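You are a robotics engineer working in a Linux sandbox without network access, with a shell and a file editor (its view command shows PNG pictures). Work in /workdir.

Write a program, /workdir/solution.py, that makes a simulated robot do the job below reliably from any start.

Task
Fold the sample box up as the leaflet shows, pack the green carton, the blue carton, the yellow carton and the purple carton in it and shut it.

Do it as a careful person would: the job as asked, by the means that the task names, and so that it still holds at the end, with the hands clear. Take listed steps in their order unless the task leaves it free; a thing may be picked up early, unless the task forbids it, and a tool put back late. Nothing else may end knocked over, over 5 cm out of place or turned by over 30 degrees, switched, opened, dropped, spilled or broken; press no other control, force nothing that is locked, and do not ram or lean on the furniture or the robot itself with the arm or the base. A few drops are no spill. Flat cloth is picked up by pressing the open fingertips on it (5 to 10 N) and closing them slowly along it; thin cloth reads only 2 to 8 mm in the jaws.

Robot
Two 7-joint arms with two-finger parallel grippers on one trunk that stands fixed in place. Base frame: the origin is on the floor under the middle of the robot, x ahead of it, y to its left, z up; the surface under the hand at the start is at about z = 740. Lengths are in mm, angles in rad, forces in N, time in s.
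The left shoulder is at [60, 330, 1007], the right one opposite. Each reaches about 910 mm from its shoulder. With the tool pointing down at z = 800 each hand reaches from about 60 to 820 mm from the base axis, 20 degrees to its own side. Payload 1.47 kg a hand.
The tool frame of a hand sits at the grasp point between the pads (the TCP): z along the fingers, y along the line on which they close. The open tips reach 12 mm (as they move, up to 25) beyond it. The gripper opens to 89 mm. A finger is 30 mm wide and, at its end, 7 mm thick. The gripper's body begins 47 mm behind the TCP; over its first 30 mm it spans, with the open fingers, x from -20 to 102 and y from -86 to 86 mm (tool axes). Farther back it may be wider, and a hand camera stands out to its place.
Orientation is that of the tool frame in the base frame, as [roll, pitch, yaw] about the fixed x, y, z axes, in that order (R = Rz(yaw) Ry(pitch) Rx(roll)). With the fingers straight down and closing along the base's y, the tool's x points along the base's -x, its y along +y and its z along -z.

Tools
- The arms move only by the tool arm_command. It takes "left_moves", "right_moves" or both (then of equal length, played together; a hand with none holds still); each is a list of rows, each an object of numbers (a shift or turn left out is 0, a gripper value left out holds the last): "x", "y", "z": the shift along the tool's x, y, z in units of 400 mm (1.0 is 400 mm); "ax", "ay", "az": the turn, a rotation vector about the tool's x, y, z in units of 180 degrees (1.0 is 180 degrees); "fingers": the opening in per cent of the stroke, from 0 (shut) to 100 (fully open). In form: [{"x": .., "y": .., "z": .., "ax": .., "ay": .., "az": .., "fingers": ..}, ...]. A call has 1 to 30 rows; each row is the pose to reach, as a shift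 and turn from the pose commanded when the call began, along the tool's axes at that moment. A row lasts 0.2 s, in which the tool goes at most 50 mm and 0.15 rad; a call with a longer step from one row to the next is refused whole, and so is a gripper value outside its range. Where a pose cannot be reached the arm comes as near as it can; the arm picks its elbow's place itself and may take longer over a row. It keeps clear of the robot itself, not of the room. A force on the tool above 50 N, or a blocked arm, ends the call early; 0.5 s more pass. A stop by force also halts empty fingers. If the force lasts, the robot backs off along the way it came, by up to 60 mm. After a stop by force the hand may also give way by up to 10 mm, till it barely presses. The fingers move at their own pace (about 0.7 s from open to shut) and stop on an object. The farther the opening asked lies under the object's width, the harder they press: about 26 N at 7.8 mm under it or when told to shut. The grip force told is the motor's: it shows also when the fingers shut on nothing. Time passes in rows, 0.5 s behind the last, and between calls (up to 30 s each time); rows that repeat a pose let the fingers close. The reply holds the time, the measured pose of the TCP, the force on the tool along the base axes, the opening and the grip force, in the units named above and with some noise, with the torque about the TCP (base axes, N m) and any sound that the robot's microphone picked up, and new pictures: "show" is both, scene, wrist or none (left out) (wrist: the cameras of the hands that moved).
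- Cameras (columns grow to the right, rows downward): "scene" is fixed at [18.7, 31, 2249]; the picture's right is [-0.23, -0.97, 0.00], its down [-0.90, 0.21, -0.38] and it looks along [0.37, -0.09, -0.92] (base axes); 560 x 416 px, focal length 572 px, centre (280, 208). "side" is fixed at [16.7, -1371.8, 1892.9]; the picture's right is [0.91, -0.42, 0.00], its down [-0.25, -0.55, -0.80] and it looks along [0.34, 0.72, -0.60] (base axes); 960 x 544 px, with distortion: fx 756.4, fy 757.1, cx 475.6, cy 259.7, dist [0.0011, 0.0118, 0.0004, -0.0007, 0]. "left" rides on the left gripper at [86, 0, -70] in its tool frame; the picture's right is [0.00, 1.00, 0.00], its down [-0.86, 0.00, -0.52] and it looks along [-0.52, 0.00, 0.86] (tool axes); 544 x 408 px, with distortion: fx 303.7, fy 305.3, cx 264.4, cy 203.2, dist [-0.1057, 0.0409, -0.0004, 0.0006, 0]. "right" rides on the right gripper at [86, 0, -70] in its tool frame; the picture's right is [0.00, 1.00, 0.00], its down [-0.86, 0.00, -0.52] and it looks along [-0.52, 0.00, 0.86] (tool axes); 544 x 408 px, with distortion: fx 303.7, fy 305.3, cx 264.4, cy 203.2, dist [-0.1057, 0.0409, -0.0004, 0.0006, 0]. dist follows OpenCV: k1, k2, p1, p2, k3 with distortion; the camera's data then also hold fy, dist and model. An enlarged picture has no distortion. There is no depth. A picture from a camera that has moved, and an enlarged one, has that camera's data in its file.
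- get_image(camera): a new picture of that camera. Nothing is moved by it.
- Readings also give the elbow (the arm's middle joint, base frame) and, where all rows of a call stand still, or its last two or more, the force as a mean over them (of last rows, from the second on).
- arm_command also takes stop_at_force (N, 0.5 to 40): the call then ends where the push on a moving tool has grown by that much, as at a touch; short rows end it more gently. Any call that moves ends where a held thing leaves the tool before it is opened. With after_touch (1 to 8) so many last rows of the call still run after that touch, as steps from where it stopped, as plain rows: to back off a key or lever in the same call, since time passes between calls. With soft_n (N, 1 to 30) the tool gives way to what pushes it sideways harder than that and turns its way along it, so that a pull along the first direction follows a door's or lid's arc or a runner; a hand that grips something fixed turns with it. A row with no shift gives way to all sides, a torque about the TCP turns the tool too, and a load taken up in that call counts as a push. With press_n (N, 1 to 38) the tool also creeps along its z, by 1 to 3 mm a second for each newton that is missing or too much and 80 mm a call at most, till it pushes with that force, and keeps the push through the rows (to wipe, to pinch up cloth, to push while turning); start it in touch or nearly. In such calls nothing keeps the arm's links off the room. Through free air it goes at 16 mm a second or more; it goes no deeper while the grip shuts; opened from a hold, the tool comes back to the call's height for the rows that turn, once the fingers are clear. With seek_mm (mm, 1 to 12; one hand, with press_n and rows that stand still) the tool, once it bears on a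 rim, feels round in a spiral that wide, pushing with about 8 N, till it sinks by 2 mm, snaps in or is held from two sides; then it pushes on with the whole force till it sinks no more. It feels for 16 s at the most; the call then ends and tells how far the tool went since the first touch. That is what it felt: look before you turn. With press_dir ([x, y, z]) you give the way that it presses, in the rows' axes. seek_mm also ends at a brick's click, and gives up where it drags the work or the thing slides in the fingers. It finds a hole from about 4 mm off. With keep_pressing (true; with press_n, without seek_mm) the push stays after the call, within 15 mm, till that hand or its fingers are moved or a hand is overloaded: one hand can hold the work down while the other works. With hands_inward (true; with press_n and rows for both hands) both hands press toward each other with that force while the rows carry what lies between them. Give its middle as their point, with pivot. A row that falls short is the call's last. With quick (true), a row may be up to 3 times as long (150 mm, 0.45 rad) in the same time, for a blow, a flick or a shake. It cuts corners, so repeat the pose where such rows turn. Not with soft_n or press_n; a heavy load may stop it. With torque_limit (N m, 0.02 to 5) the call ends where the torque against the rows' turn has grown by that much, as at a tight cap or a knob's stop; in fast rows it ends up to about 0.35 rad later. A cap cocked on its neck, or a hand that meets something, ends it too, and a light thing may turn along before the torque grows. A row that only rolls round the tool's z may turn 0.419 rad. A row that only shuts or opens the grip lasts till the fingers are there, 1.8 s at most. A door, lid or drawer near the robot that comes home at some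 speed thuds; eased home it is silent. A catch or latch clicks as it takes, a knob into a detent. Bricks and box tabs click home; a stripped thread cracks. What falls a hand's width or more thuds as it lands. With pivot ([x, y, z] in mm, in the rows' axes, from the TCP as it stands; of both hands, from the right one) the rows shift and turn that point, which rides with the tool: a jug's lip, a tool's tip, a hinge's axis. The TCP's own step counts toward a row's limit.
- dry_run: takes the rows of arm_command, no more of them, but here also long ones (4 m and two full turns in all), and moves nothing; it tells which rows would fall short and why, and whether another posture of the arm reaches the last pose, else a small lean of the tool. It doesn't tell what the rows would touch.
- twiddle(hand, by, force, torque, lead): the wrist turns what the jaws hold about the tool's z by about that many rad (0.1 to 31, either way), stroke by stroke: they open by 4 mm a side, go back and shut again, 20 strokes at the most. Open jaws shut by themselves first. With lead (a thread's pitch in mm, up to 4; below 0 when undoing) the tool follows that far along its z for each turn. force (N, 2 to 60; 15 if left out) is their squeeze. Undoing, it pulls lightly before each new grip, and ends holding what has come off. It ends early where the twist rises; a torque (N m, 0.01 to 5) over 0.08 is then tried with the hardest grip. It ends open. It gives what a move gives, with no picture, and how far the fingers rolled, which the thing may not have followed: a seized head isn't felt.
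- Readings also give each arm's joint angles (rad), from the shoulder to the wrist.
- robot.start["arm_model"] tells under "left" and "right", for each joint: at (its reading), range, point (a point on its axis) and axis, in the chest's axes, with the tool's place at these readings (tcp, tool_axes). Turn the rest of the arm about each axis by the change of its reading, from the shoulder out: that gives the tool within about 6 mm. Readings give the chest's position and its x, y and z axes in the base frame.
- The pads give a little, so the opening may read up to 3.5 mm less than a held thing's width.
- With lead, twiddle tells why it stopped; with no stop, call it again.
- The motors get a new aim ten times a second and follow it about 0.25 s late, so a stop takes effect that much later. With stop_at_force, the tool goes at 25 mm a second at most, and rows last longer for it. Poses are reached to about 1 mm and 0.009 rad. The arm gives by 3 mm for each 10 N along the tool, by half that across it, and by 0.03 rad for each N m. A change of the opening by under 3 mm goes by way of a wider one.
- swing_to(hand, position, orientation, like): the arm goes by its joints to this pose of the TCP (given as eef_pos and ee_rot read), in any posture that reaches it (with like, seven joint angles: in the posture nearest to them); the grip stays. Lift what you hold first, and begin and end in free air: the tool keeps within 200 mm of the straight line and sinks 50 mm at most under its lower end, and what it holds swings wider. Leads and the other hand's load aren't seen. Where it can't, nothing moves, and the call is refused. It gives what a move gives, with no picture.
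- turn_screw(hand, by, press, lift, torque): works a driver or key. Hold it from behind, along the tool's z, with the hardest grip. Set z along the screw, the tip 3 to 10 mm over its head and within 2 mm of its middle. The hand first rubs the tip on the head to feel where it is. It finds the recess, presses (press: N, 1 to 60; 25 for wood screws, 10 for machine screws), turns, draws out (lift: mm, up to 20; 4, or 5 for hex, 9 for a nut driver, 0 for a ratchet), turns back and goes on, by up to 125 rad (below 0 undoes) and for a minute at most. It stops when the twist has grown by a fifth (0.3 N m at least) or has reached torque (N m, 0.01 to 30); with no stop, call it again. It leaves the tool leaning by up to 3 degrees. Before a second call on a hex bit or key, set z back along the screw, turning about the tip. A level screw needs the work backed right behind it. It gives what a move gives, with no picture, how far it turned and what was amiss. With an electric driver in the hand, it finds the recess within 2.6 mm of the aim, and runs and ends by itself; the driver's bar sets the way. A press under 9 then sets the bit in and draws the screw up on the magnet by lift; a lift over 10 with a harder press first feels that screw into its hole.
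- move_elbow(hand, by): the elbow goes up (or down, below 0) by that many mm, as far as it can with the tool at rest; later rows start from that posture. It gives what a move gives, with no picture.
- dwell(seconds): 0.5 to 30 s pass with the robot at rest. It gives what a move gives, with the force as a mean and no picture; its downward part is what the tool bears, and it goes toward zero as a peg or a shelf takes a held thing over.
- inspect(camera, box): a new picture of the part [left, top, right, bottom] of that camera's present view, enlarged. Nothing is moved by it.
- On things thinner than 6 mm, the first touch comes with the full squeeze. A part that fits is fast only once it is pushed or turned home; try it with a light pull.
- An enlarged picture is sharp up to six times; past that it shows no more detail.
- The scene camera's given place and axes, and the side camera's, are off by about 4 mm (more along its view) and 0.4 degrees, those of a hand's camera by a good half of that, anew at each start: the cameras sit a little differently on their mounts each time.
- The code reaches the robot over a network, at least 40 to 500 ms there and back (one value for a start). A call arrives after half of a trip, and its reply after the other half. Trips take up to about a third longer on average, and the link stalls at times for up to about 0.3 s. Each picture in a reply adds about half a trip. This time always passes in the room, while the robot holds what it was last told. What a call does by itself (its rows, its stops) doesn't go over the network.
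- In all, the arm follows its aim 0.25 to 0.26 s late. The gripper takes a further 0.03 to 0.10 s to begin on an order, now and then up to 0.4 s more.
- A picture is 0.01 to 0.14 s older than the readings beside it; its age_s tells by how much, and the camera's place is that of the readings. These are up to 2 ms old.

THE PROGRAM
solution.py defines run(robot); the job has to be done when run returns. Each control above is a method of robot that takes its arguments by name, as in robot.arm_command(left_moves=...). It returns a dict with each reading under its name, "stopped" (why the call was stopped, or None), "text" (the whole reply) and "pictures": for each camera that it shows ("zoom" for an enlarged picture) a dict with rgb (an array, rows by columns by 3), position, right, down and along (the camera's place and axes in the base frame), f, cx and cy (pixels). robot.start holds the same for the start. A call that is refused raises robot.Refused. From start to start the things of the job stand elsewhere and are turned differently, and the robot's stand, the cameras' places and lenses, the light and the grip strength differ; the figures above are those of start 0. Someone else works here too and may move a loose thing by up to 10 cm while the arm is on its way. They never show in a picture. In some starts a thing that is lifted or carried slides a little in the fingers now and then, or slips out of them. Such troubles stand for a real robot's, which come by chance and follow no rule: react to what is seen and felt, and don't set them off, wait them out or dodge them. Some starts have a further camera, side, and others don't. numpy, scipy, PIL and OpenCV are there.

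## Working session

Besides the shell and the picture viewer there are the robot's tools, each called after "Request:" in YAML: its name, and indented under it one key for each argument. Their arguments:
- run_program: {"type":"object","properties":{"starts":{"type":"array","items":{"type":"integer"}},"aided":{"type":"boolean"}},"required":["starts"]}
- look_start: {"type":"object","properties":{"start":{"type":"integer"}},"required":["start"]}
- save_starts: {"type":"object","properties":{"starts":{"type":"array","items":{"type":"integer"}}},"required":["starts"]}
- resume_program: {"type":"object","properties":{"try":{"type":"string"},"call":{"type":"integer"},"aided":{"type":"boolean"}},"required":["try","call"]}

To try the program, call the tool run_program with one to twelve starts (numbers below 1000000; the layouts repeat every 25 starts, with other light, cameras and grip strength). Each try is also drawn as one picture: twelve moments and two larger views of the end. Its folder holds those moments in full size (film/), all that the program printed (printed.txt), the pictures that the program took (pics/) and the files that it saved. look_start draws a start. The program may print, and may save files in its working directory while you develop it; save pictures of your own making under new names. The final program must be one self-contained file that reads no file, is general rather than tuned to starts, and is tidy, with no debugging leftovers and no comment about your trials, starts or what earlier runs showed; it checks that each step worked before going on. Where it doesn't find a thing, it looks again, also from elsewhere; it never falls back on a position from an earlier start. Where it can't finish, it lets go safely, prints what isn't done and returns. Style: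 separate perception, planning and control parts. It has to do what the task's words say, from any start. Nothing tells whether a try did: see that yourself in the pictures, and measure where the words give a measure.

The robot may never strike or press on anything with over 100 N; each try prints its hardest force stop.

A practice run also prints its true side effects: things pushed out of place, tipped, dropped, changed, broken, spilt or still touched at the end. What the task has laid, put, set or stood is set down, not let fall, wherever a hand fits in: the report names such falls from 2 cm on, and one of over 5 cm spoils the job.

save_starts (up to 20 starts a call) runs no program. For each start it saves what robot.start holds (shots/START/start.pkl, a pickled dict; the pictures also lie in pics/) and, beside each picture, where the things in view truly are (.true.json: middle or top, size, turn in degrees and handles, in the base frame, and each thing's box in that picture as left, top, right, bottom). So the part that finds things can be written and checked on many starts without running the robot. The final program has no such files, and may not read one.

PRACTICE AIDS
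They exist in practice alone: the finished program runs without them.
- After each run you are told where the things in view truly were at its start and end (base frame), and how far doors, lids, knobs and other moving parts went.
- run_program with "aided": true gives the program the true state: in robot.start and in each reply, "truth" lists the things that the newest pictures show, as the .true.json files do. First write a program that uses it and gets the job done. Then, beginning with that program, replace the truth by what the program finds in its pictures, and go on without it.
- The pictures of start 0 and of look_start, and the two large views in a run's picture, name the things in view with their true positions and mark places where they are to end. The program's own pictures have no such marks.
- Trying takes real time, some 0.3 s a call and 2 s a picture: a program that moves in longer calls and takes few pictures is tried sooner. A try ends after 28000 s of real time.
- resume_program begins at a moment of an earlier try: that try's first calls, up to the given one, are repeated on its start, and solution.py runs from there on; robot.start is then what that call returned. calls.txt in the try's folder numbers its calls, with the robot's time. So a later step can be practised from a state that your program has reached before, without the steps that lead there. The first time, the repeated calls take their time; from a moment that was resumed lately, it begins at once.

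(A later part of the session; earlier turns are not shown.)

```bash
cd /workdir && wc -l dev/p*.py && cat dev/p1_geometry.py dev/p2_model.py
```

```text
  129 dev/p1_geometry.py
   70 dev/p2_model.py
  331 dev/p3_see.py
  170 dev/p4_plan.py
  523 dev/p5_control.py
  376 dev/p6_job.py
    7 dev/pic.py
 1606 total
import contextlib
import itertools
import math
import re
from functools import partial

import cv2
import numpy as np
from scipy.optimize import least_squares
from scipy.spatial.transform import Rotation

# =============================================================================
# Geometry
# =============================================================================

TABLE_Z = 740.0
STROKE = 88.9
FINGER_WIDTH = 30.0
HANDS = ("left", "right")
SIGN = {"left": -1, "right": 1}
OTHER = {"left": "right", "right": "left"}
X, Y, Z = np.eye(3)


class Trouble(Exception):
    """A step did not work and could not be put right."""


class Setback(Trouble):
    """A step was cut short and may be begun again."""


def vec(*v):
    return np.array(v, float).ravel()


def unit(v):
    v = np.asarray(v, float)
    return v / np.linalg.norm(v)


def sind(a):
    return math.sin(math.radians(a))


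def cosd(a):
    return math.cos(math.radians(a))


def wrap(a, period=360.0):
    return (a + period / 2) % period - period / 2


def rot(axis, degrees):
    return Rotation.from_rotvec(unit(axis) * math.radians(degrees)).as_matrix()


def rot_z(degrees):
    c, s = cosd(degrees), sind(degrees)
    return np.array([[c, -s, 0], [s, c, 0], [0, 0, 1.0]])


def tool_axes(fingers, camera):
    """Tool orientation from the way the fingers point and the side the camera is on."""
    z = unit(fingers)
    x = unit(vec(camera) - z * (vec(camera) @ z))
    return np.column_stack([x, np.cross(z, x), z])


def leaning(way, degrees, camera):
    """Fingers down, the wrist leaning that way."""
    return tool_axes(-unit(way) * sind(degrees) - Z * cosd(degrees), camera)


def azimuth(v):
    return math.degrees(math.atan2(v[1], v[0]))


def cuboid(low, high):
    return np.array(list(itertools.product(*zip(low, high))), float)


def tip_reach(width):
    """How far the fingertips stand beyond the TCP at this opening."""
    return math.sqrt(55.0 ** 2 - (width / 2 - 9.0) ** 2) - 30.0


class Pose:
    """A TCP pose in the base frame, with an opening in mm (None keeps the last)."""

    def __init__(self, p, R, width=None):
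        self.p, self.R, self.width = vec(p), R, width

    def shifted(self, *d):
        return Pose(self.p + vec(*d), self.R, self.width)

    def at_least(self, height):
        """The same pose, raised if need be till the fingertips are this high over the table."""
        return self.shifted(0, 0, max(0.0, TABLE_Z + height + tip_reach(0) - self.p[2]))

    def opened(self, width):
        return Pose(self.p, self.R, width)


class Frame:
    """An upright frame on the table top."""

    def __init__(self, x, y, yaw):
        self.x, self.y, self.yaw = float(x), float(y), float(yaw)
        self.origin, self.R = vec(x, y, TABLE_Z), rot_z(yaw)

    def to_base(self, points):
        return np.asarray(points, float) @ self.R.T + self.origin

    def from_base(self, points):
        return (np.asarray(points, float) - self.origin) @ self.R

    def moved(self, dx, dy, turn):
        return Frame(self.x + dx, self.y + dy, self.yaw + turn)

    def tip(self, point, axes, width, pad=None, corner=None):
        """The pose that puts the middle between the fingertips at a point of this frame. With pad it
        is the finger that lies in that direction, with corner the tip's corner in that direction."""
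        p = vec(point) - axes[:, 2] * tip_reach(width)
        if pad is not None:
            p -= axes[:, 1] * np.sign(axes[:, 1] @ vec(pad)) * width / 2
        if corner is not None:
            p -= axes[:, 0] * np.sign(axes[:, 0] @ vec(corner)) * FINGER_WIDTH / 2
        return Pose(self.to_base(p), self.R @ axes, width)

# =============================================================================
# The box and the cartons
# =============================================================================
# Box frame: origin under the middle of the floor, X to the right, Y toward the lid, Z up.

CARD = 3.0
MIDDLE = vec(0, 47, 0)
CARTON = vec(40, 70, 21)


def both_halves(points):
    return points + [(-x, y) for x, y in points[::-1]]


def panel_table():
    """name: (parent, point on the hinge, way from the hinge to the free edge, outline when flat)"""
    panels = {
        "floor": (None, (0, 0, 0), (0, 1, 0), both_halves([(106.5, -59), (106.5, 59)])),
        "front": ("floor", (0, -59, 1.5), (0, -1, 0), both_halves([(108.1, -94), (108.1, -59)])),
        "top": ("front", (0, -94, 1.5), (0, -1, 0), both_halves([(103.6, -100.8), (103.6, -94)])),
        "inner": ("top", (0, -100.8, 1.5), (0, -1, 0), both_halves([(100.7, -133.7), (103.4, -100.8)])),
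        "back": ("floor", (0, 59, 1.5), (0, 1, 0), both_halves([(106.5, 59), (106.5, 94.1)])),
        "lid": ("back", (0, 94.1, 1.5), (0, 1, 0), both_halves([(103, 94.1), (103, 202.1)])),
        "flap": ("lid", (0, 202.1, 1.5), (0, 1, 0), both_halves([(97.5, 202.1), (85.3, 229.2)])),
    }
    for hand, s in SIGN.items():
        half = {
            "side": ("floor", (106.5, 0, 1.5), (1, 0, 0), [(106.5, -56), (141.6, -56), (141.6, 56), (106.5, 56)]),
            "back ear": (hand + " side", (0, 55.6, 1.5), (0, 1, 0),
                         [(110.2, 55.6), (139.6, 55.6), (139.6, 78.6), (129.5, 98.5), (110.2, 98.5)]),
            "front ear": (hand + " side", (0, -55.6, 1.5), (0, -1, 0),
                          [(110.2, -55.6), (139.6, -55.6), (139.6, -79.6), (129.5, -100), (110.2, -100)]),
            "tab": ("inner", (0, -133.7, 1.5), (0, -1, 0),
                    [(40.9, -133.6), (76.4, -133.6), (73.8, -136.7), (43.6, -136.7)]),
            "wing": ("lid", (102, 0, 1.5), (1, 0, 0),
                     [(102, 101), (107.2, 102), (111.3, 104.5), (118.2, 111.3), (123.7, 120), (129, 130.3),
                      (129, 185.6), (102, 196.3)]),
        }
        for name, (parent, hinge, out, outline) in half.items():
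            panels[f"{hand} {name}"] = (parent, vec(hinge) * (s, 1, 1), vec(out) * (s, 1, 1),
                                        [(s * x, y) for x, y in outline])
    return panels


PANELS = panel_table()


def slab(outline, height):
    return np.array([(x, y, z) for z in (0.0, height) for x, y in outline])


def box_solids(frame, folds):
    """The corners of every panel in the base frame, for these fold angles in degrees."""
    placed = {None: (frame.R, frame.origin)}
    solids = {}
    for name, (parent, hinge, out, outline) in PANELS.items():
        R, p = placed[parent]
        if folds.get(name):
            turn = rot(np.cross(out, (0, 0, 1)), folds[name])
            R, p = R @ turn, p + R @ (vec(hinge) - turn @ vec(hinge))
        placed[name] = R, p
        solids[name] = slab(outline, CARD) @ R.T + p
    return solids


def carton_solid(frame, size=CARTON):
    w, l, h = size / (2, 2, 1)
    return frame.to_base(slab([(-w, -l), (w, -l), (w, l), (-w, l)], h))
```

```bash
cd /workdir && cat dev/p3_see.py
```

```text
# =============================================================================
# Perception
# =============================================================================
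# Colours are log(R/G) and log(B/G), taken against the bench mat in the same picture.

CARD_TINT = vec(0.19, -0.32)
CARTON_TINTS = {"green": vec(-0.25, -0.6), "blue": vec(-0.31, 0.29),
                "yellow": vec(0.13, -0.65), "purple": vec(0.33, 0.4)}


def ramp(values, low, high):
    return np.clip((values - low) / (high - low), 0, 1).astype(np.float32)


def grid(xs, ys, z=TABLE_Z):
    x, y = np.meshgrid(xs, ys, indexing="ij")
    return np.stack([x, y, np.full(x.shape, z)], -1)


def sample(image, uv):
    uv = uv.astype(np.float32)
    return cv2.remap(image, uv[..., 0], uv[..., 1], cv2.INTER_LINEAR)


class View:
    """One undistorted picture, the place of its camera, and what its pixels look like.
    The solids in hidden are parts of the robot; what they cover is left out."""

    MARGIN = 24

    def __init__(self, camera, picture, mount, hidden):
        self.camera, self.mount = camera, mount
        self.position = vec(picture["position"])
        self.axes = np.column_stack([picture[k] for k in ("right", "down", "along")])
        self.focal = vec(picture["f"], picture.get("fy", picture["f"]))
        self.centre = vec(picture["cx"], picture["cy"]) + self.MARGIN
        self.shape = tuple(n + 2 * self.MARGIN for n in picture["rgb"].shape[:2])
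        logs = np.log(self._undistorted(picture) + 12)
        colour = np.dstack([logs[..., 0] - logs[..., 1], logs[..., 2] - logs[..., 1], logs.max(2)])
        colour -= self._mat_colour(colour)
        self.tint, self.light = colour[..., :2], colour[..., 2]
        ahead = [s for s in hidden if ((s - self.position) @ self.axes[:, 2]).min() > 10]
        free = 1 - cv2.dilate(self.silhouette(ahead), np.ones((11, 11), np.uint8))
        self.clear = ramp(self.light, -1.3, -1.0) * free
        self.warmth = (self.tint @ CARD_TINT / (CARD_TINT @ CARD_TINT)).astype(np.float32) * self.clear
        aside = self.tint @ unit((CARD_TINT[1], -CARD_TINT[0]))
        plain = ramp(np.abs(aside), 0.2, 0.12) * self.clear
        self.card = ramp(self.warmth, 0.45, 0.7) * plain
        self.mat = ramp(np.abs(self.warmth), 0.32, 0.2) * plain * ramp(self.light, 0.35, 0.25)
        unlike = np.maximum(np.linalg.norm(self.tint, axis=2) - 0.06, self.light - 0.1)
        self.thing = 4 * ramp(unlike, 0, 1) * ramp(self.light, -2.0, -1.6) * free

    def _undistorted(self, picture):
        lenses = [np.array([[self.focal[0], 0, c[0]], [0, self.focal[1], c[1]], [0, 0, 1]])
                  for c in (self.centre - self.MARGIN, self.centre)]
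        maps = cv2.initUndistortRectifyMap(lenses[0], vec(picture.get("dist", np.zeros(5))), None, lenses[1],
                                           self.shape[::-1], cv2.CV_32FC1)
        return cv2.remap(picture["rgb"].astype(np.float32), *maps, cv2.INTER_LINEAR)

    def _mat_colour(self, colour):
        """The commonest cool colour on the bench in front of the robot."""
        seen = sample(colour, self.pixels(grid(np.arange(400, 700, 6), np.arange(-360, 340, 6)))).reshape(-1, 3)
        for pixels in (seen, colour[::4, ::4].reshape(-1, 3)):
            cool = pixels[(pixels[:, 2] > 4.3) & (pixels[:, 1] - pixels[:, 0] > -0.05)]
            if len(cool) > 100:
                return np.median(cool, axis=0)
        return np.zeros(3, np.float32)

    def coloured(self, name):
        """How much each pixel looks like the print on this carton."""
        tint = CARTON_TINTS[name]
        along, aside = (self.tint @ v / (tint @ tint) for v in (tint, vec(tint[1], -tint[0])))
        slack = 0.16 if name == "yellow" else 0.35
        return ramp(along, 0.55, 0.75) * ramp(np.abs(aside) / np.maximum(along, 0.1), slack + 0.1, slack) * self.clear

    def pixels(self, points, mount=None):
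        """Where points of the base frame show. A mount is the camera's error: a shift and a turn."""
        mount = self.mount if mount is None else mount
        local = ((points - self.position) @ self.axes - mount[:3]) @ Rotation.from_rotvec(mount[3:]).as_matrix()
        return self.centre + self.focal * local[..., :2] / np.maximum(local[..., 2:], 1.0)

    def silhouette(self, solids):
        mask = np.zeros(self.shape, np.uint8)
        for solid in solids:
            hull = cv2.convexHull(np.clip(self.pixels(solid), -2000, 2000).astype(np.float32))
            cv2.fillConvexPoly(mask, np.round(hull * 16).astype(np.int32), 1, shift=4)
        return mask


class Contour:
    """Points on the silhouette of some solids, each matched to an edge against the mat."""

    def __init__(self, view, solids, shown, inside, reach):
        self.view, mask, first, found = view, view.silhouette(solids), 0, []
        for solid, used in zip(solids, shown):
            uv = view.pixels(solid)
            hull = cv2.convexHull(uv.astype(np.float32), returnPoints=False).ravel() if used else []
            for i, j in zip(hull, np.roll(hull, -1)):
                way = uv[j] - uv[i]
                count = min(int(np.linalg.norm(way) / 4), 150)
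                for t in (np.arange(count) + 0.5) / count if count else ():
                    found.append((first + i, first + j, t, *unit((way[1], -way[0]))))
            first += len(solid)
        found = np.array(found + [(0, 0, 0, 0, 0)])
        self.ends, self.share, self.normal = found[:, :2].astype(int), found[:, 2:3], found[:, 3:]
        self.edge = view.pixels(self.points(np.vstack(solids)))
        outside = self.edge[:, None] + self.normal[:, None] * vec(2.5, 5)[:, None]
        self._keep(~sample(mask, outside).any(1) & (sample(view.clear, outside) > 0.5).all(1))
        self.expected = len(self.edge)
        if self.expected:
            self._match(inside, reach)

    def _keep(self, kept):
        self.ends, self.share, self.normal, self.edge = (a[kept] for a in
                                                         (self.ends, self.share, self.normal, self.edge))

    def _match(self, inside, reach):
        offsets = np.arange(-reach - 4, reach + 4.1, 0.5)
        line = self.edge[:, None] + self.normal[:, None] * offsets[:, None]
        profile, mat = sample(inside, line), sample(self.view.mat, line)
        level, mat = cv2.blur(profile, (3, 1)), cv2.blur(mat, (3, 1))
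        steps = (np.minimum(level[:, :-12], 1) - level[:, 12:]) * (mat[:, 12:] > 0.6)
        sharpness = profile[:, 4:-8] - profile[:, 8:-4]
        best = np.argmax((steps > 0.55) * (sharpness + 1 - np.abs(offsets[6:-6]) / (2 * reach + 8)), axis=1)
        rows = np.arange(len(best))
        high, low = level[rows, best], level[rows, best + 12]
        window = profile[rows[:, None], best[:, None] + np.arange(2, 11)]
        filled = np.clip((window - low[:, None]) / np.maximum(high - low, 0.1)[:, None], -0.1, 1.1)
        self.edge = self.edge + self.normal * (offsets[best + 2] - 0.25 + 0.5 * filled.sum(1))[:, None]
        self._keep(steps[rows, best] > 0.55)

    def points(self, corners):
        return corners[self.ends[:, 0]] * (1 - self.share) + corners[self.ends[:, 1]] * self.share

    def misses(self, corners, mount=None):
        """How far, in pixels, each point lies outside its edge."""
        return ((self.view.pixels(self.points(corners), mount) - self.edge) * self.normal).sum(1)


class OutlineFit:
    """Fits shape(values), a list of solids, to the pictures; spreads say how far from 0 each value
    is likely to be. mounts(values, view) may also vary the cameras. support counts the contour
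    points that agree in the end, share is their part of all that should show."""

    def __init__(self, views, insides, shape, spreads, shown=None, reaches=(14, 6, 3), mounts=None):
        self.shape, self.spreads, self.mounts = shape, spreads, mounts
        self.values = np.zeros(len(spreads))
        for reach in reaches:
            solids = shape(self.values)
            for view in views if mounts else ():
                view.mount = mounts(self.values, view)
            self.contours = [Contour(view, solids, shown or [True] * len(solids), inside, reach)
                             for view, inside in zip(views, insides)]
            result = least_squares(self._cost, self.values, x_scale=spreads, max_nfev=12,
                                   args=(max(0.6, reach / 4),))
            self.values = result.x
        self.doubt = np.sqrt(np.diag(np.linalg.inv(result.jac.T @ result.jac)))
        self.support = int((np.abs(self._misses(self.values)) < 1.5).sum())
        self.share = self.support / max(1, sum(c.expected for c in self.contours))

    def _misses(self, values):
        corners = np.vstack(self.shape(values))
        return np.concatenate([c.misses(corners, self.mounts and self.mounts(values, c.view))
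                               for c in self.contours])

    def _cost(self, values, scale):
        m = self._misses(values)
        return np.r_[np.sign(m) * scale * np.sqrt(np.log1p((m / scale) ** 2)), values / self.spreads]


class Plan:
    """A map of a part of the bench, seen from above."""

    def __init__(self, low, high, cell, z=TABLE_Z):
        self.xs, self.ys = (np.arange(a, b, cell) for a, b in zip(low, high))
        self.cell, self.points = cell, grid(self.xs, self.ys, z)

    def gather(self, views, images):
        """What the images show at each cell, as a mean over the views that see it."""
        places = [view.pixels(self.points) for view in views]
        clear = np.array([sample(view.clear, uv) for view, uv in zip(views, places)]) > 0.9
        total = (np.array([sample(image, uv) for image, uv in zip(images, places)]) * clear).sum(0)
        return (total / np.maximum(clear.sum(0), 1)).astype(np.float32)

    def cells(self, points):
        """Column and row of the cell under each point."""
        return (np.asarray(points)[..., 1::-1] - (self.ys[0], self.xs[0])) / self.cell

    def footprint(self, solids):
        mask = np.zeros(self.points.shape[:2], np.uint8)
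        for solid in solids:
            cv2.fillConvexPoly(mask, cv2.convexHull(np.round(16 * self.cells(solid)).astype(np.int32)), 1, shift=4)
        return mask

    def grown(self, mask, margin):
        size = 2 * round(margin / self.cell) + 1
        return cv2.dilate(mask, cv2.getStructuringElement(cv2.MORPH_ELLIPSE, (size, size)))

    def search(self, evidence, solids_at, yaws):
        """The frame at which the footprint of solids_at(frame) covers most evidence, and its mean."""
        half = math.ceil(np.linalg.norm(np.vstack(solids_at(Frame(0, 0, 0)))[:, :2], axis=1).max() / self.cell)
        around = Plan([-half * self.cell] * 2, [(half + 0.5) * self.cell] * 2, self.cell)
        padded = cv2.copyMakeBorder(evidence, half, half, half, half, cv2.BORDER_CONSTANT)
        best = (-np.inf, None)
        for yaw in yaws:
            stamp = around.footprint(solids_at(Frame(0, 0, yaw))).astype(np.float32)
            _, score, _, (j, i) = cv2.minMaxLoc(cv2.matchTemplate(padded, stamp / stamp.sum(), cv2.TM_CCORR))
            if score > best[0]:
                best = score, Frame(self.xs[i], self.ys[j], yaw)
        return best[::-1]


class Bench:
    """The mat, bounded by its light border; where it is bare, and where the leaflet stands."""

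    def __init__(self, views):
        self.plan = plan = Plan((160, -700), (1000, 700), 2.0)
        looks = np.dstack([plan.gather(views, [getattr(view, k) for view in views]) for k in ("light", "warmth")])
        self.front = self._front_edge(plan.xs, *np.median(looks[:, np.abs(plan.ys) < 320], axis=1).T)
        across = np.median(looks[(plan.xs > self.front + 30) & (plan.xs < self.front + 380)], axis=0)
        self.left, self.right = (s * self._side_edge(s * plan.ys[::s], *across[::s].T) for s in (1, -1))
        self.mat = cv2.blur(plan.gather(views, [view.mat for view in views]), (3, 3)) > 0.4
        self.account_for([])

    def account_for(self, solids):
        """What isn't mat or one of these loose things is taken to stand there for good."""
        x, y = self.plan.points[..., 0], self.plan.points[..., 1]
        inset = np.minimum.reduce([x - self.front, y - self.right, self.left - y])
        taken = (inset > 16) & ~self.mat & (self.plan.grown(self.plan.footprint(solids), 14) == 0)
        taken = cv2.morphologyEx(taken.astype(np.uint8), cv2.MORPH_CLOSE, np.ones((3, 3), np.uint8))
        self.bare = (inset > 6) & (cv2.morphologyEx(taken, cv2.MORPH_OPEN, np.ones((4, 4), np.uint8)) == 0)
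        self.tall = cv2.morphologyEx(taken, cv2.MORPH_OPEN, np.ones((25, 55), np.uint8))
        self.back = x[(self.tall > 0) & (np.abs(y) < 200) & (x > self.front + 250)].min(initial=x.max())

    @staticmethod
    def _front_edge(xs, light, warmth):
        """The near side of the light line that has the mat behind it."""
        ridge = np.convolve(light, np.ones(3) / 3, "same") - np.maximum(np.roll(light, 6), np.roll(light, -6))
        ridge[(xs > 520) | (np.abs(np.roll(warmth, -7)) > 0.13) | (light == 0)] = 0
        if ridge.max() < 0.04:
            raise Setback("the front edge of the bench was not found")
        near = (np.abs(xs - xs[ridge.argmax()]) < 7) * np.maximum(ridge, 0)
        return float(xs @ near / near.sum()) - 6

    @staticmethod
    def _side_edge(ys, light, warmth):
        """The outermost step from the mat to slightly warmer ground; ys grow outward."""
        warmth = np.convolve(warmth, np.ones(5) / 5, "same")
        inside, outside = np.abs(np.roll(warmth, 6)), np.roll(warmth, -6)
        step = np.minimum(outside - inside, 0.25)
        step[(ys < 250) | (ys > 620) | (inside > 0.13) | (outside > 0.55) | (np.roll(light, 8) == 0)] = 0
        if step.max() < 0.08:
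            raise Setback("a side of the bench was not found")
        found = ys[step > 0.6 * step.max()]
        return float(found[found > found[-1] - 30].mean()) + 2

    def is_tall(self, points):
        return bool(sample(self.tall, self.plan.cells(points)[None]).any())


class BoxSighting:
    """The box's frame and folds as fitted to some pictures. loose gives the folds that may differ,
    and by about how much; parts names the panels to go by."""

    def __init__(self, views, frame, folds, loose, parts=PANELS):
        def state(v):
            return frame.moved(*v[:3]), {**folds, **{n: folds.get(n, 0) + d for n, d in zip(loose, v[3:])}}

        self.fit = OutlineFit(views, [view.warmth for view in views], lambda v: list(box_solids(*state(v)).values()),
                              vec(15, 15, 5, *loose.values()), [n in parts for n in PANELS])
        self.frame, self.folds = state(self.fit.values)
        solids = [s for n, s in box_solids(self.frame, self.folds).items() if n in parts]
        masks = [view.silhouette(solids) > 0 for view in views]
        card, mat = (sum(getattr(view, k)[mask].sum() for view, mask in zip(views, masks)) for k in ("card", "mat"))
        self.stray = mat / (card + mat + 1)
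        self.sure = self.fit.support > 30 and self.fit.share > 0.45 and self.fit.doubt[:2].max() < 1.5


def search_box(views, folds, yaws):
    plan = Plan((200, -520), (880, 520), 4.0)
    evidence = plan.gather(views, [view.card - view.mat for view in views])
    frame, score = plan.search(evidence, lambda f: list(box_solids(f, folds).values()), yaws)
    return frame if score > 0.4 else None


def likeliest_folds(views, frame, options):
    """Of several states of the box, the one whose silhouette covers most card and least mat.
    Of states that the pictures can't tell apart, the earliest is taken."""
    solids = [box_solids(frame, folds).values() for folds in options]
    scores = np.array([sum((view.card - view.mat)[view.silhouette(s) > 0].sum() for view in views) for s in solids])
    return options[int(np.argmax(scores > scores.max() - 25))]


def calibrate_cameras(views, frame):
    """Each hand camera's mounting error, from pictures of the flat blank taken from several sides."""
    fit = OutlineFit(views, [view.warmth for view in views], lambda v: list(box_solids(frame.moved(*v[:3]), {}).values()),
                     vec(10, 10, 3, *[2, 2, 3, 0.005, 0.005, 0.005] * 2), reaches=(10, 4, 3),
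                     mounts=lambda v, view: v[3:9] if view.camera == "left" else v[9:])
    return {"left": fit.values[3:9], "right": fit.values[9:]} if fit.share > 0.6 else None


def fit_carton(views, frame):
    """The frame of a carton that lies near this one, or None if its outline isn't there."""
    fit = OutlineFit(views, [view.thing for view in views], lambda v: [carton_solid(frame.moved(*v))],
                     vec(5, 5, 8), reaches=(10, 4, 2))
    return frame.moved(*fit.values) if fit.share > 0.5 and fit.doubt[:2].max() < 1.5 else None


def find_carton(views, name, bench):
    """The frame of a carton, its Y along the long side, or None."""
    plan = Plan((bench.front - 20, bench.right - 70), (bench.front + 540, bench.left + 20), 3.0, TABLE_Z + 14)
    colours = [view.coloured(name) for view in views]
    _, amount, _, (j, i) = cv2.minMaxLoc(cv2.GaussianBlur(plan.gather(views, colours), (0, 0), 7))
    if amount < 0.04:
        return None
    near = vec(plan.xs[i], plan.ys[j])
    plan = Plan(near - 75, near + 75, 1.5, TABLE_Z + 12)
    evidence = [np.maximum(own, np.minimum(view.thing, 1) * (1 - view.card)) - view.mat - 0.5 * view.card * (1 - own)
                - 2 * sum(view.coloured(other) for other in CARTON_TINTS if other != name)
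                for view, own in zip(views, colours)]
    frame, score = plan.search(plan.gather(views, evidence), lambda f: [carton_solid(f)], range(0, 180, 4))
    return (score > 0.1 and fit_carton(views, frame)) or (frame if score > 0.4 else None)


def carton_shows(view, name, frame):
    """Whether little card, mat or other print shows where this carton's top should be."""
    mask = view.silhouette([carton_solid(frame)[4:]]) > 0
    foreign = view.card * (1 - view.coloured(name)) + view.mat \
        + 2 * sum(view.coloured(other) for other in CARTON_TINTS if other != name)
    return foreign[mask].sum() < 0.55 * view.clear[mask].sum()
```

```bash
cd /workdir && cat dev/p4_plan.py dev/p6_job.py
```

```text
# =============================================================================
# Planning
# =============================================================================

SHOULDERS = {hand: vec(60, -330 * s, 1007) for hand, s in SIGN.items()}
CAMERA = vec(86, 0, -70)
WRIST = 247.0
ROBOT_PLATE_X = 165.0
BLANK_RADIUS = 222.0
SLOTS = {"green": (-47, 27), "blue": (-47, -19), "yellow": (47, 27), "purple": (47, -19)}
FLAT_EDGES = [((-141.6, 30), (141.6, 30)), ((0, -133.7), (0, 229.2)), ((-141.6, -35), (141.6, -35)),
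              ((-129, 158), (129, 158)), ((-59, -136.7), (-59, 229.2)), ((59, -136.7), (59, 229.2))]
WALL_EDGES = [((-108, 10), (108, 10))]


def wrist_offset(hand, pose):
    return pose.p - WRIST * pose.R[:, 2] - SHOULDERS[hand]


def heading(hand, pose):
    """How far the camera is turned from pointing away from the shoulder; the wrist ends near 175."""
    return wrap(azimuth(pose.R[:, 0]) - azimuth(wrist_offset(hand, pose)))


def reaches(hand, pose):
    return np.linalg.norm(wrist_offset(hand, pose)) < 703 and abs(heading(hand, pose)) < 150


def gaze(target, distance, tilt, roll=0.0, turn=0.0, width=STROKE):
    """A pose that looks at a point, the fingers tilted forward, rolled to the left and turned."""
    axes = rot_z(turn) @ rot(X, roll) @ leaning(-X, tilt, X)
    return Pose(vec(target) - axes @ (distance * vec(-sind(22), 0, cosd(22)) + CAMERA), axes, width)


def rest_pose(hand):
    return Pose((490, -330 * SIGN[hand], TABLE_Z + 200), leaning(X, 20, X), STROKE)


def work_frame(bench):
    """Where the box is folded: lid away from the robot, the front edge just over the bench's."""
    return Frame(bench.front + np.interp(bench.front, (250, 400), (121, 85)), -20, -90)


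def centred(middle, yaw):
    return Frame(*(middle[:2] - (rot_z(yaw) @ MIDDLE)[:2]), yaw)


def frames_between(stops):
    frames = [stops[0]]
    for a, b in zip(stops, stops[1:]):
        start, end, turn = a.to_base(MIDDLE), b.to_base(MIDDLE), wrap(b.yaw - a.yaw)
        count = math.ceil(max(np.linalg.norm(end - start) / 20, abs(turn) / 5, 1))
        frames += [centred(start + (end - start) * k / count, a.yaw + turn * k / count) for k in range(1, count + 1)]
    return frames


class Drag:
    """One slide of the box, squeezed between a pad of each hand at two opposite edges."""

    SLANT = 55

    def __init__(self, frame, goal, pivot, edges):
        ends = sorted((vec(*end, 0) for end in edges), key=lambda end: frame.to_base(end)[1])
        way = unit(ends[1] - ends[0])
        self.grips = {"right": (ends[0], -way), "left": (ends[1], way)}
        self.camera = np.cross(way, Z)
        self.slant = wrap(azimuth(frame.R @ way) - 90)
        turn = wrap(goal.yaw - frame.yaw)
        part = np.clip(turn, min(0, -self.SLANT - self.slant), max(0, self.SLANT - self.slant))
        self.left_to_turn = abs(turn - part)
        stops = [centred(pivot, frame.yaw), centred(pivot, frame.yaw + part)] if abs(turn) > 12 else []
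        self.frames = frames_between([frame, *stops] + [goal] * (not self.left_to_turn))

    def pose(self, hand, frame, gap, height):
        end, out = self.grips[hand]
        return frame.tip(end + out * gap + Z * height, leaning(out, 6, self.camera), 40, out)

    def feasible(self):
        return abs(self.slant) < self.SLANT + 5 and all(
            reaches(hand, self.pose(hand, frame, 12, 0)) for hand in HANDS for frame in self.frames)

    def swept(self, folds):
        solids = [solid for frame in self.frames for solid in box_solids(frame, folds).values()]
        for frame, gap in [(frame, 0) for frame in self.frames] + [(self.frames[0], 12), (self.frames[-1], 12)]:
            solids += [frame.to_base(end + out * (gap + 6) + cuboid((-16, -16, 0), (16, 16, 0)))
                       for end, out in self.grips.values()]
        return solids


def plan_drags(frame, goal, bench, edges):
    """The slides that bring the box to the goal; it is turned where it clears plate and leaflet."""
    pivot = vec(min(max(bench.front + 150, ROBOT_PLATE_X + BLANK_RADIUS), bench.back - BLANK_RADIUS), goal.y)
    drags = []
    while not drags or drags[-1].left_to_turn:
        options = [drag for drag in (Drag(frame, goal, pivot, e) for e in edges) if drag.feasible()]
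        if not options or len(drags) > 4:
            raise Trouble("the box lies where the hands can't slide it")
        drags.append(min(options, key=lambda drag: round(drag.left_to_turn, 3)))
        frame = drags[-1].frames[-1]
    return drags


def working_zone(bench, goal, swept):
    """The part of the bench that the box and the fingers pass over."""
    room = [goal.to_base(cuboid((-203, -115, 0), (203, 115, 0))), goal.to_base(cuboid((-165, -160, 0), (165, 250, 0)))]
    return bench.plan.grown(bench.plan.footprint(swept + room), 8)


class Grip:
    """A way to hold a carton from above: by its ends or its sides, the wrist leaning to gain reach.
    The fingers come down open by gap more than the carton needs."""

    def __init__(self, hand, turn, lean=0, gap=18):
        camera = rot_z(turn) @ X
        self.hand, self.axes, self.gap = hand, leaning(camera, lean, camera), gap
        self.span = CARTON[1] if turn % 180 == 0 else CARTON[0]

    def pose(self, carton, height, gap):
        return carton.tip((0, 0, 7 + height), self.axes, self.span).opened(self.span + gap)

    def fits(self, carton, obstacles, bench):
        pose, half = self.pose(carton, 0, 0), (self.span + self.gap) / 2
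        tips = [pose.p + pose.R @ (x, s * (half + y), 12) for x in (-15, 0, 15) for y in (0, 11) for s in (-1, 1)]
        hulls = [cv2.convexHull(solid[:, :2].astype(np.float32)) for solid in obstacles]
        body = [pose.p + pose.R @ (x, y, 0) for x, y in ((55, -20), (55, 20), (-15, -50), (-15, 50), (20, -50), (20, 50))]
        return (reaches(self.hand, self.pose(carton, 60, 0)) and not bench.is_tall(body + tips)
                and all(cv2.pointPolygonTest(hull, (p[0], p[1]), True) < -3 for hull in hulls for p in tips))


def carton_grips(carton, obstacles, bench, turns=(0, 180, 90, 270)):
    """The grips that fit a carton as it lies, best first."""
    hands = HANDS if carton.y > -20 else HANDS[::-1]
    grips = [Grip(hand, turn, lean, gap) for gap in (18, 8) for hand in hands for lean in (0, -6, 6, -12, 12)
             for turn in turns]
    return [grip for grip in grips if grip.fits(carton, obstacles, bench)]


def slot_frame(box, name, grip=None):
    """Where a carton goes in the box, turned so that the hand's camera faces the lid."""
    frame = Frame(*box.to_base((*SLOTS[name], 0))[:2], box.yaw + 90)
    return frame.moved(0, 0, 180) if grip and grip.axes[0, 0] < 0 else frame


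def plan_parking(carton, others, obstacles, bench, zone):
    """A grip and the nearest free place outside the zone from which the carton can be packed."""
    plan = bench.plan
    free = (bench.bare & (zone == 0) & (plan.grown(plan.footprint(others), 32) == 0)).astype(np.uint8)
    places = []
    for yaw, room in ((0, (56, 86)), (90, (86, 56))):
        fitting = cv2.erode(free, np.ones([int(n / plan.cell) for n in room], np.uint8), borderValue=0)
        places += [Frame(x, y, yaw) for x, y, _ in plan.points[::5, ::5][fitting[::5, ::5] > 0]]
    places.sort(key=lambda place: math.hypot(place.x - carton.x, place.y - carton.y))
    grips = carton_grips(carton, others + obstacles, bench)
    for place in places if grips else ():
        for grip, frame in itertools.product(grips, (place, place.moved(0, 0, 180))):
            if grip.fits(frame, others + obstacles, bench) and any(
                    Grip(hand, turn).fits(place, others, bench) for hand in HANDS for turn in (0, 180)):
                return grip, frame
    raise Trouble("there is no way to put a carton aside")


def lid_point(along, under, opening):
    """Y and Z of a point that far from the lid's hinge and under it, the lid open by that angle."""
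    return vec(59 - along * cosd(opening) - under * sind(opening), 36.6 + along * sind(opening) - under * cosd(opening))


def lid_edge(folds):
    """Y and Z of the lid's free edge."""
    return Frame(0, 0, 0).from_base(box_solids(Frame(0, 0, 0), folds)["lid"][1])[1:]

# =============================================================================
# The job
# =============================================================================

SURVEYS = [[(430, 170, 17), (660, 170, 32)], [(340, 260, 12), (560, 280, 25)], [(520, 130, 20), (730, 240, 35)]]
LID_PARTS = ("lid", "flap", "left wing", "right wing")
FRONT_LOCKED = {"front": 89, "top": 92, "inner": 86}
FRONT_STATES = [FRONT_LOCKED] + [{"front": a, "top": 0.8 * a, "inner": b} for b in (2, 60) for a in range(70, -1, -10)]
LID_STATES = [{"back": a, "lid": b} for a, b in ((87, 92), (85, 75), (75, 70), (62, 58), (52, 50), (45, 38), (38, 28), (28, 28),
                                                 (20, 27), (14, 26), (12, 20), (10, 15), (6, 10), (3, 5), (0, 0))]
LID_LOOSE = {"back": 6, "lid": 8}


class Job:
    """What is known of the scene, and the steps. A step returns whether it is seen to be done."""

    def __init__(self, robot):
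        self.hands = Folder(robot)
        self.mounts = {hand: np.zeros(6) for hand in HANDS}
        self.overview, self.bench, self.box, self.lost = [], None, None, False
        self.folds, self.cartons, self.packed = {}, {}, []

    def steps(self):
        return [("find the box and the cartons", self.take_stock),
                ("lay the blank out at the front of the bench", self.lay_out),
                *[(f"fold the {h} side up", partial(self.fold_side, h)) for h in HANDS[::-1]],
                *[(f"fold the {h} ears in", partial(self.fold_ears, h)) for h in HANDS],
                ("roll the front wall into its slots", self.fold_front),
                ("fold the back wall up", self.fold_back),
                ("fold the flap", self.fold_flap),
                *[(f"fold the {h} wing", partial(self.fold_wing, h)) for h in HANDS[::-1]],
                *[(f"pack the {name} carton", partial(self.pack, name)) for name in SLOTS],
                ("shut the lid", self.shut)]

    def attempt(self, step, tries=5):
        reason = "it was not seen to work"
        for count in range(tries):
            try:
                if self.lost:
                    self.find_box_again(count)
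                if step(count):
                    return
            except Setback as setback:
                reason = str(setback)
                self.hands.back_off()
        raise Trouble(reason)

    # ---- looking ----

    def picture(self, hand):
        reply = self.hands.take(self.hands.robot.get_image(camera=hand))
        return View(hand, reply["pictures"][hand], self.mounts[hand], self.hands.solids(hand))

    def survey(self, count):
        views = []
        for x, y, tilt in SURVEYS[count % len(SURVEYS)]:
            self.hands.travel({h: gaze((x, -SIGN[h] * y, TABLE_Z), 520, tilt) for h in HANDS}, 175)
            views += [self.picture(hand) for hand in HANDS]
        return views

    def locate_box(self, views, yaws):
        frame = search_box(views, self.folds, yaws)
        seen = frame and BoxSighting(views, frame, self.folds, LID_LOOSE if self.folds.get("back") else {})
        if not (seen and seen.sure):
            raise Setback("the box was not found")
        self.box, self.folds, self.lost = seen.frame, seen.folds, False

    def find_box_again(self, count):
        self.hands.retire(*HANDS)
        views = self.survey(count - 1)
        for name in set(SLOTS) - set(self.packed):
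            self.cartons[name] = find_carton(views, name, self.bench) or self.cartons[name]
        self.locate_box(views, self.box.yaw + np.arange(-90, 91, 3))

    def find_carton_again(self, name):
        views = []
        for count in range(len(SURVEYS)):
            views += self.survey(count)
            found = find_carton(views, name, self.bench)
            if found:
                return found
        raise Trouble(f"the {name} carton was not found")

    def sight(self, hand, states=({},), loose=None, parts=PANELS, ahead=47, roll=15):
        """Look at the box with one hand and bring its frame and folds up to date. Returns the picture."""
        if OTHER[hand] not in self.hands.holds and not self.hands.load:
            self.hands.retire(OTHER[hand])
        target, views = self.box.to_base((0, ahead, 0)), []
        tilt = np.interp(target[0], (350, 550), (10, 22))
        for pose in (gaze(target, 360, tilt, SIGN[hand] * roll), gaze(target, 420, tilt + 10, SIGN[hand] * (roll + 8))):
            self.hands.travel({hand: pose}, self.clearance())
            views.append(self.picture(hand))
            folds = likeliest_folds(views, self.box, [{**self.folds, **state} for state in states])
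            seen = BoxSighting(views, self.box, folds, loose or {}, parts)
            if seen.sure:
                self.box, self.folds = seen.frame, seen.folds
                return views[-1]
        self.lost = True
        raise Setback("the box is not where it was")

    def clearance(self):
        return max(90, np.vstack(list(self.box_solids()))[:, 2].max() - TABLE_Z + 25)

    def box_solids(self):
        return box_solids(self.box, self.folds).values()

    def other_cartons(self, name):
        return [carton_solid(frame) for other, frame in self.cartons.items() if other != name]

    def standing_panels(self):
        return [solid for solid in self.box_solids() if solid[:, 2].max() > TABLE_Z + 7]

    # ---- getting ready ----

    def take_stock(self, count):
        for hand in HANDS * 2 if count == 0 else ():
            ready = Pose((380, -330 * SIGN[hand], 1100), leaning(-X, 17, X))
            if abs(heading(hand, self.hands.pose(hand))) > 30 or np.linalg.norm(self.hands.pose(hand).p - ready.p) > 20:
                self.hands.swing(hand, ready)
        self.overview = self.overview[-4:] + self.survey(count)
        self.bench = Bench(self.overview)
        self.locate_box(self.overview, range(-180, 180, 3))
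        self.cartons = {name: find_carton(self.overview, name, self.bench) for name in SLOTS}
        if None in self.cartons.values():
            return False
        self.bench.account_for([*self.box_solids(), *self.other_cartons(None)])
        return True

    def lay_out(self, count):
        self.align()
        views = []
        for hand in HANDS:
            self.hands.retire(OTHER[hand])
            s, target = SIGN[hand], self.box.to_base(MIDDLE)
            for distance, tilt, roll, turn in ((420, 17, 0, 0), (370, 5, 0, 80), (310, 8, 20, -45)):
                self.hands.travel({hand: gaze(target, distance + 20 * count, tilt, s * roll, s * turn)})
                views.append(self.picture(hand))
        mounts = calibrate_cameras(views, self.box)
        if not mounts:
            self.sight("right")
            return False
        self.mounts = mounts
        self.box = BoxSighting(views, self.box, {}, {}).frame
        return True

    def align(self):
        """Slide the box to where it is folded, unless it is there; cartons in the way are put aside."""
        goal = work_frame(self.bench)
        slack = (25, 25, 10) if self.folds.get("front", 0) > 80 else (6.5, 25, 4)
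        for _ in range(8):
            off = np.abs((self.box.x - goal.x - 1.5, self.box.y - goal.y, wrap(self.box.yaw - goal.yaw)))
            edges = WALL_EDGES if self.folds.get("right side", 0) > 60 else FLAT_EDGES
            drags = [] if (off < slack).all() else plan_drags(self.box, goal, self.bench, edges)
            zone = working_zone(self.bench, goal, [solid for drag in drags for solid in drag.swept(self.folds)])
            in_the_way = [name for name, frame in self.cartons.items() if name not in self.packed
                          and (self.bench.plan.footprint([carton_solid(frame)]) & zone).any()]
            for name in in_the_way:
                self.park(name, zone)
            if not drags:
                return
            if not in_the_way:
                self.hands.retire(*HANDS)
                self.lost = True
                self.hands.slide(drags[0])
                self.box, self.lost = drags[0].frames[-1], False
            self.sight("left" if self.box.y > goal.y + 1 else "right")
        raise Trouble("the box could not be brought to the front of the bench")

    # ---- folding ----

    def hold_floor(self, hand, at, axes, force, **how):
        """Hold the floor down with one hand, and see with the other where the box has come to lie."""
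        self.align()
        if not self.hands.holds_at(hand, at):
            self.hands.retire(OTHER[hand])
            self.hands.hold(hand, Hold(self.box, at, axes), force, self.clearance())
            self.sight(OTHER[hand], **how)

    def hold_tray(self, hand, y):
        self.hold_floor(hand, (35 * SIGN[hand], y), leaning(SIGN[hand] * X, 22, Y), 24)

    def hold_lid(self, hand, force):
        at = (52 * SIGN[hand], 137)
        if self.hands.holds_at(hand, at):
            self.hands.bear(hand, force)
        else:
            axes = leaning(SIGN[hand] * X, 12, SIGN[hand] * X)
            self.hands.hold(hand, Hold(self.box, at, axes), force, self.clearance())
        self.folds.update(back=0, lid=0)

    def fold_up(self, hand, panel, hinge, length, radius, angle):
        out, flat = SIGN[hand] * X, self.folds.get(panel, 0) < 17
        if flat:
            self.hands.pry(hand, self.box, hinge, out, length, Y)
        self.hands.fold_over(hand, self.box, hinge, out, radius, Y, angle, 6, not flat)

    def fold_side(self, hand, count):
        side, ears = f"{hand} side", [f"{hand} back ear", f"{hand} front ear"]
        self.hold_tray(OTHER[hand], 0)
        self.fold_up(hand, side, (106.5 * SIGN[hand], 0), 35.1, 29, 176)
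        states = [{side: a, **dict.fromkeys(ears, -42 if a > 60 else 0)} for a in range(94, -1, -6)]
        self.sight(hand, states, {side: 5, **dict.fromkeys(ears, 15)})
        return self.folds[side] > 86

    def fold_ears(self, hand, count):
        ears = {f"{hand} back ear": 1, f"{hand} front ear": -1}
        self.hold_tray(OTHER[hand], 0 if hand == "left" else 20)
        for ear, end in ears.items():
            if self.folds[ear] < 75:
                self.hands.fold_ear(hand, self.box, end)
        states = [dict(zip(ears, angles)) for angles in itertools.product((91, 30, 0, -42), repeat=2)]
        self.sight(hand, states, {f"{hand} side": 4})
        return all(self.folds[ear] > 75 for ear in ears)

    def fold_front(self, count):
        hands = self.hands
        self.hold_tray("left", 20)
        hands.bear("left", 35)
        if self.folds.get("front", 0) < 30:
            hands.raise_front(self.box)
            self.sight("right", FRONT_STATES[1:], {"front": 8, "top": 15})
            if self.folds["front"] < 30:
                return False
        if hands.roll_front(self.box, self.folds["inner"] > 30):
            hands.seat_front(self.box)
        self.sight("right", FRONT_STATES, {"front": 5})
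        return self.folds["front"] > 80

    def fold_back(self, count):
        hands, lid = self.hands, {"states": LID_STATES[4:], "loose": LID_LOOSE}
        self.hold_floor("left", (-30, -22), leaning(-X, 12, -X), 30, **lid)
        if lid_edge(self.folds)[1] < 60:
            hands.pry_lid(self.box)
            self.sight("right", **lid)
            if lid_edge(self.folds)[1] < 60:
                return False
        if not hands.raise_back(self.box, lid_edge(self.folds)):
            hands.move({"right": hands.aim["right"].opened(60)})
            hands.move({"right": hands.aim["right"].at_least(190)})
            self.sight("right", **lid)
            return False
        self.hold_lid("left", 14)
        hands.crease_flap(self.box)
        self.folds["flap"] = 52
        return True

    def sight_lid(self, hand, panel, angles):
        self.sight(hand, [{panel: a} for a in angles], {panel: 6}, LID_PARTS, 140, 12)

    def fold_flap(self, count):
        self.hold_lid("left", 31)
        if count:
            self.hands.fold_over("right", self.box, (35, 202.1), Y, 22, X, 118 + 10 * count, 1, True)
        self.sight_lid("right", "flap", range(92, 0, -8))
        return self.folds["flap"] > 35

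    def fold_wing(self, hand, count):
        wing = f"{hand} wing"
        ready = self.hands.holds_at(OTHER[hand], (-52 * SIGN[hand], 137))
        self.hold_lid(OTHER[hand], 31)
        if not ready:
            self.hands.release(hand)
            self.sight_lid(hand, wing, [self.folds.get(wing, 0)])
        self.fold_up(hand, wing, (102 * SIGN[hand], 155), 27, 22, 178)
        self.sight_lid(hand, wing, range(96, -1, -6))
        return self.folds[wing] > 86

    def let_lid_rise(self):
        self.hands.retire(*HANDS)
        self.sight("right", LID_STATES[4:-1], LID_LOOSE)

    # ---- packing ----

    def floor_under(self, carton):
        return CARD * (np.abs(self.box.from_base(carton.origin))[:2] < (105, 57)).all()

    def take_up(self, name, plan):
        """Hover over a carton, see how it lies now and pick it up. plan(carton) gives the grip and
        the place to take it to, and these are returned."""
        for _ in range(4):
            carton = self.cartons[name]
            grip, place = plan(carton)
            self.hands.retire(OTHER[grip.hand])
            self.hands.travel({grip.hand: grip.pose(carton, 80, 18)}, self.clearance())
            view = self.picture(grip.hand)
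            seen = (carton_shows(view, name, carton) and fit_carton([view], carton)) or find_carton([view], name, self.bench)
            near = seen and math.hypot(seen.x - carton.x, seen.y - carton.y) < 12 and abs(wrap(seen.yaw - carton.yaw, 180)) < 12
            seen = seen or self.find_carton_again(name)
            self.cartons[name] = Frame(seen.x, seen.y, carton.yaw + wrap(seen.yaw - carton.yaw, 180))
            if near:
                self.hands.pick(grip, self.cartons[name], self.floor_under(seen))
                return grip, place
        raise Setback(f"the {name} carton is not where it was")

    def park(self, name, zone):
        grip, place = self.take_up(name, lambda carton: plan_parking(
            carton, self.other_cartons(name), self.standing_panels(), self.bench, zone))
        self.hands.carry(grip, place)
        if not self.hands.put(grip, place, 0, grip.gap):
            raise Setback("the place for a carton is not free")
        self.cartons[name] = place

    def packing_plan(self, name, carton):
        grips = carton_grips(carton, self.other_cartons(name) + self.standing_panels(), self.bench, (0, 180))
        return (grips[0], None) if grips else None

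    def pack(self, name, count):
        hands = self.hands
        if hands.holds or self.folds["back"] == 0:
            self.let_lid_rise()
        if self.floor_under(self.cartons[name]):
            if self.in_its_place(name, "right"):
                return True
            self.cartons[name] = self.find_carton_again(name)
        if not self.packed:
            self.align()
        if not self.packing_plan(name, self.cartons[name]):
            self.park(name, working_zone(self.bench, self.box, []))
        grip, _ = self.take_up(name, lambda carton: self.packing_plan(name, carton) or self.give_way(name))
        across = self.box.from_base(self.cartons[name].origin)[0]
        slot = slot_frame(self.box, name, grip)
        hands.carry(grip, Frame(*self.box.to_base((math.copysign(210, across), 0, 0))[:2], slot.yaw))
        if (across > 0) == (grip.hand == "right"):
            self.sight(OTHER[grip.hand], loose=LID_LOOSE)
            hands.retire(OTHER[grip.hand])
        slot = slot_frame(self.box, name, grip)
        hands.carry(grip, slot)
        if not hands.put(grip, slot, CARD, 6):
            raise Setback(f"the {name} carton does not go into its place")
        self.cartons[name] = slot
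        return self.in_its_place(name, grip.hand)

    def in_its_place(self, name, hand):
        view = self.sight(hand, loose=LID_LOOSE, ahead=20, roll=8)
        if carton_shows(view, name, slot_frame(self.box, name)):
            self.packed.append(name)
        return name in self.packed

    @staticmethod
    def give_way(name):
        raise Setback(f"the {name} carton can't be taken by its ends")

    def shut(self, count):
        if count:
            self.sight("right", LID_STATES, LID_LOOSE)
            if self.folds["back"] + self.folds["lid"] < 75:
                self.align()
                for hand in HANDS[::-1]:
                    self.fold_wing(hand, count)
                self.let_lid_rise()
        self.hands.retire(*HANDS)
        closer = Closer(self.hands, self.box)
        closer.swing_over(lid_edge(self.folds))
        closer.back_up()
        closer.tuck()
        self.folds.update(LID_STATES[0])
        self.hands.retire("left")
        self.sight("right", LID_STATES, {"lid": 5, "back": 1}, ahead=10, roll=45)
        self.hands.retire(*HANDS)
        return self.folds["back"] + self.folds["lid"] > 174


def run(robot):
    job = Job(robot)
    steps = job.steps()
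    for index, (what, step) in enumerate(steps):
        try:
            job.attempt(step)
        except (Trouble, robot.Refused) as trouble:
            print(f"Could not {what}: {trouble}.")
            print("Not done: " + "; ".join(text for text, _ in steps[index:]) + ".")
            with contextlib.suppress(Trouble, robot.Refused):
                job.hands.back_off()
            return
    print("The box is folded, packed and shut.")
```

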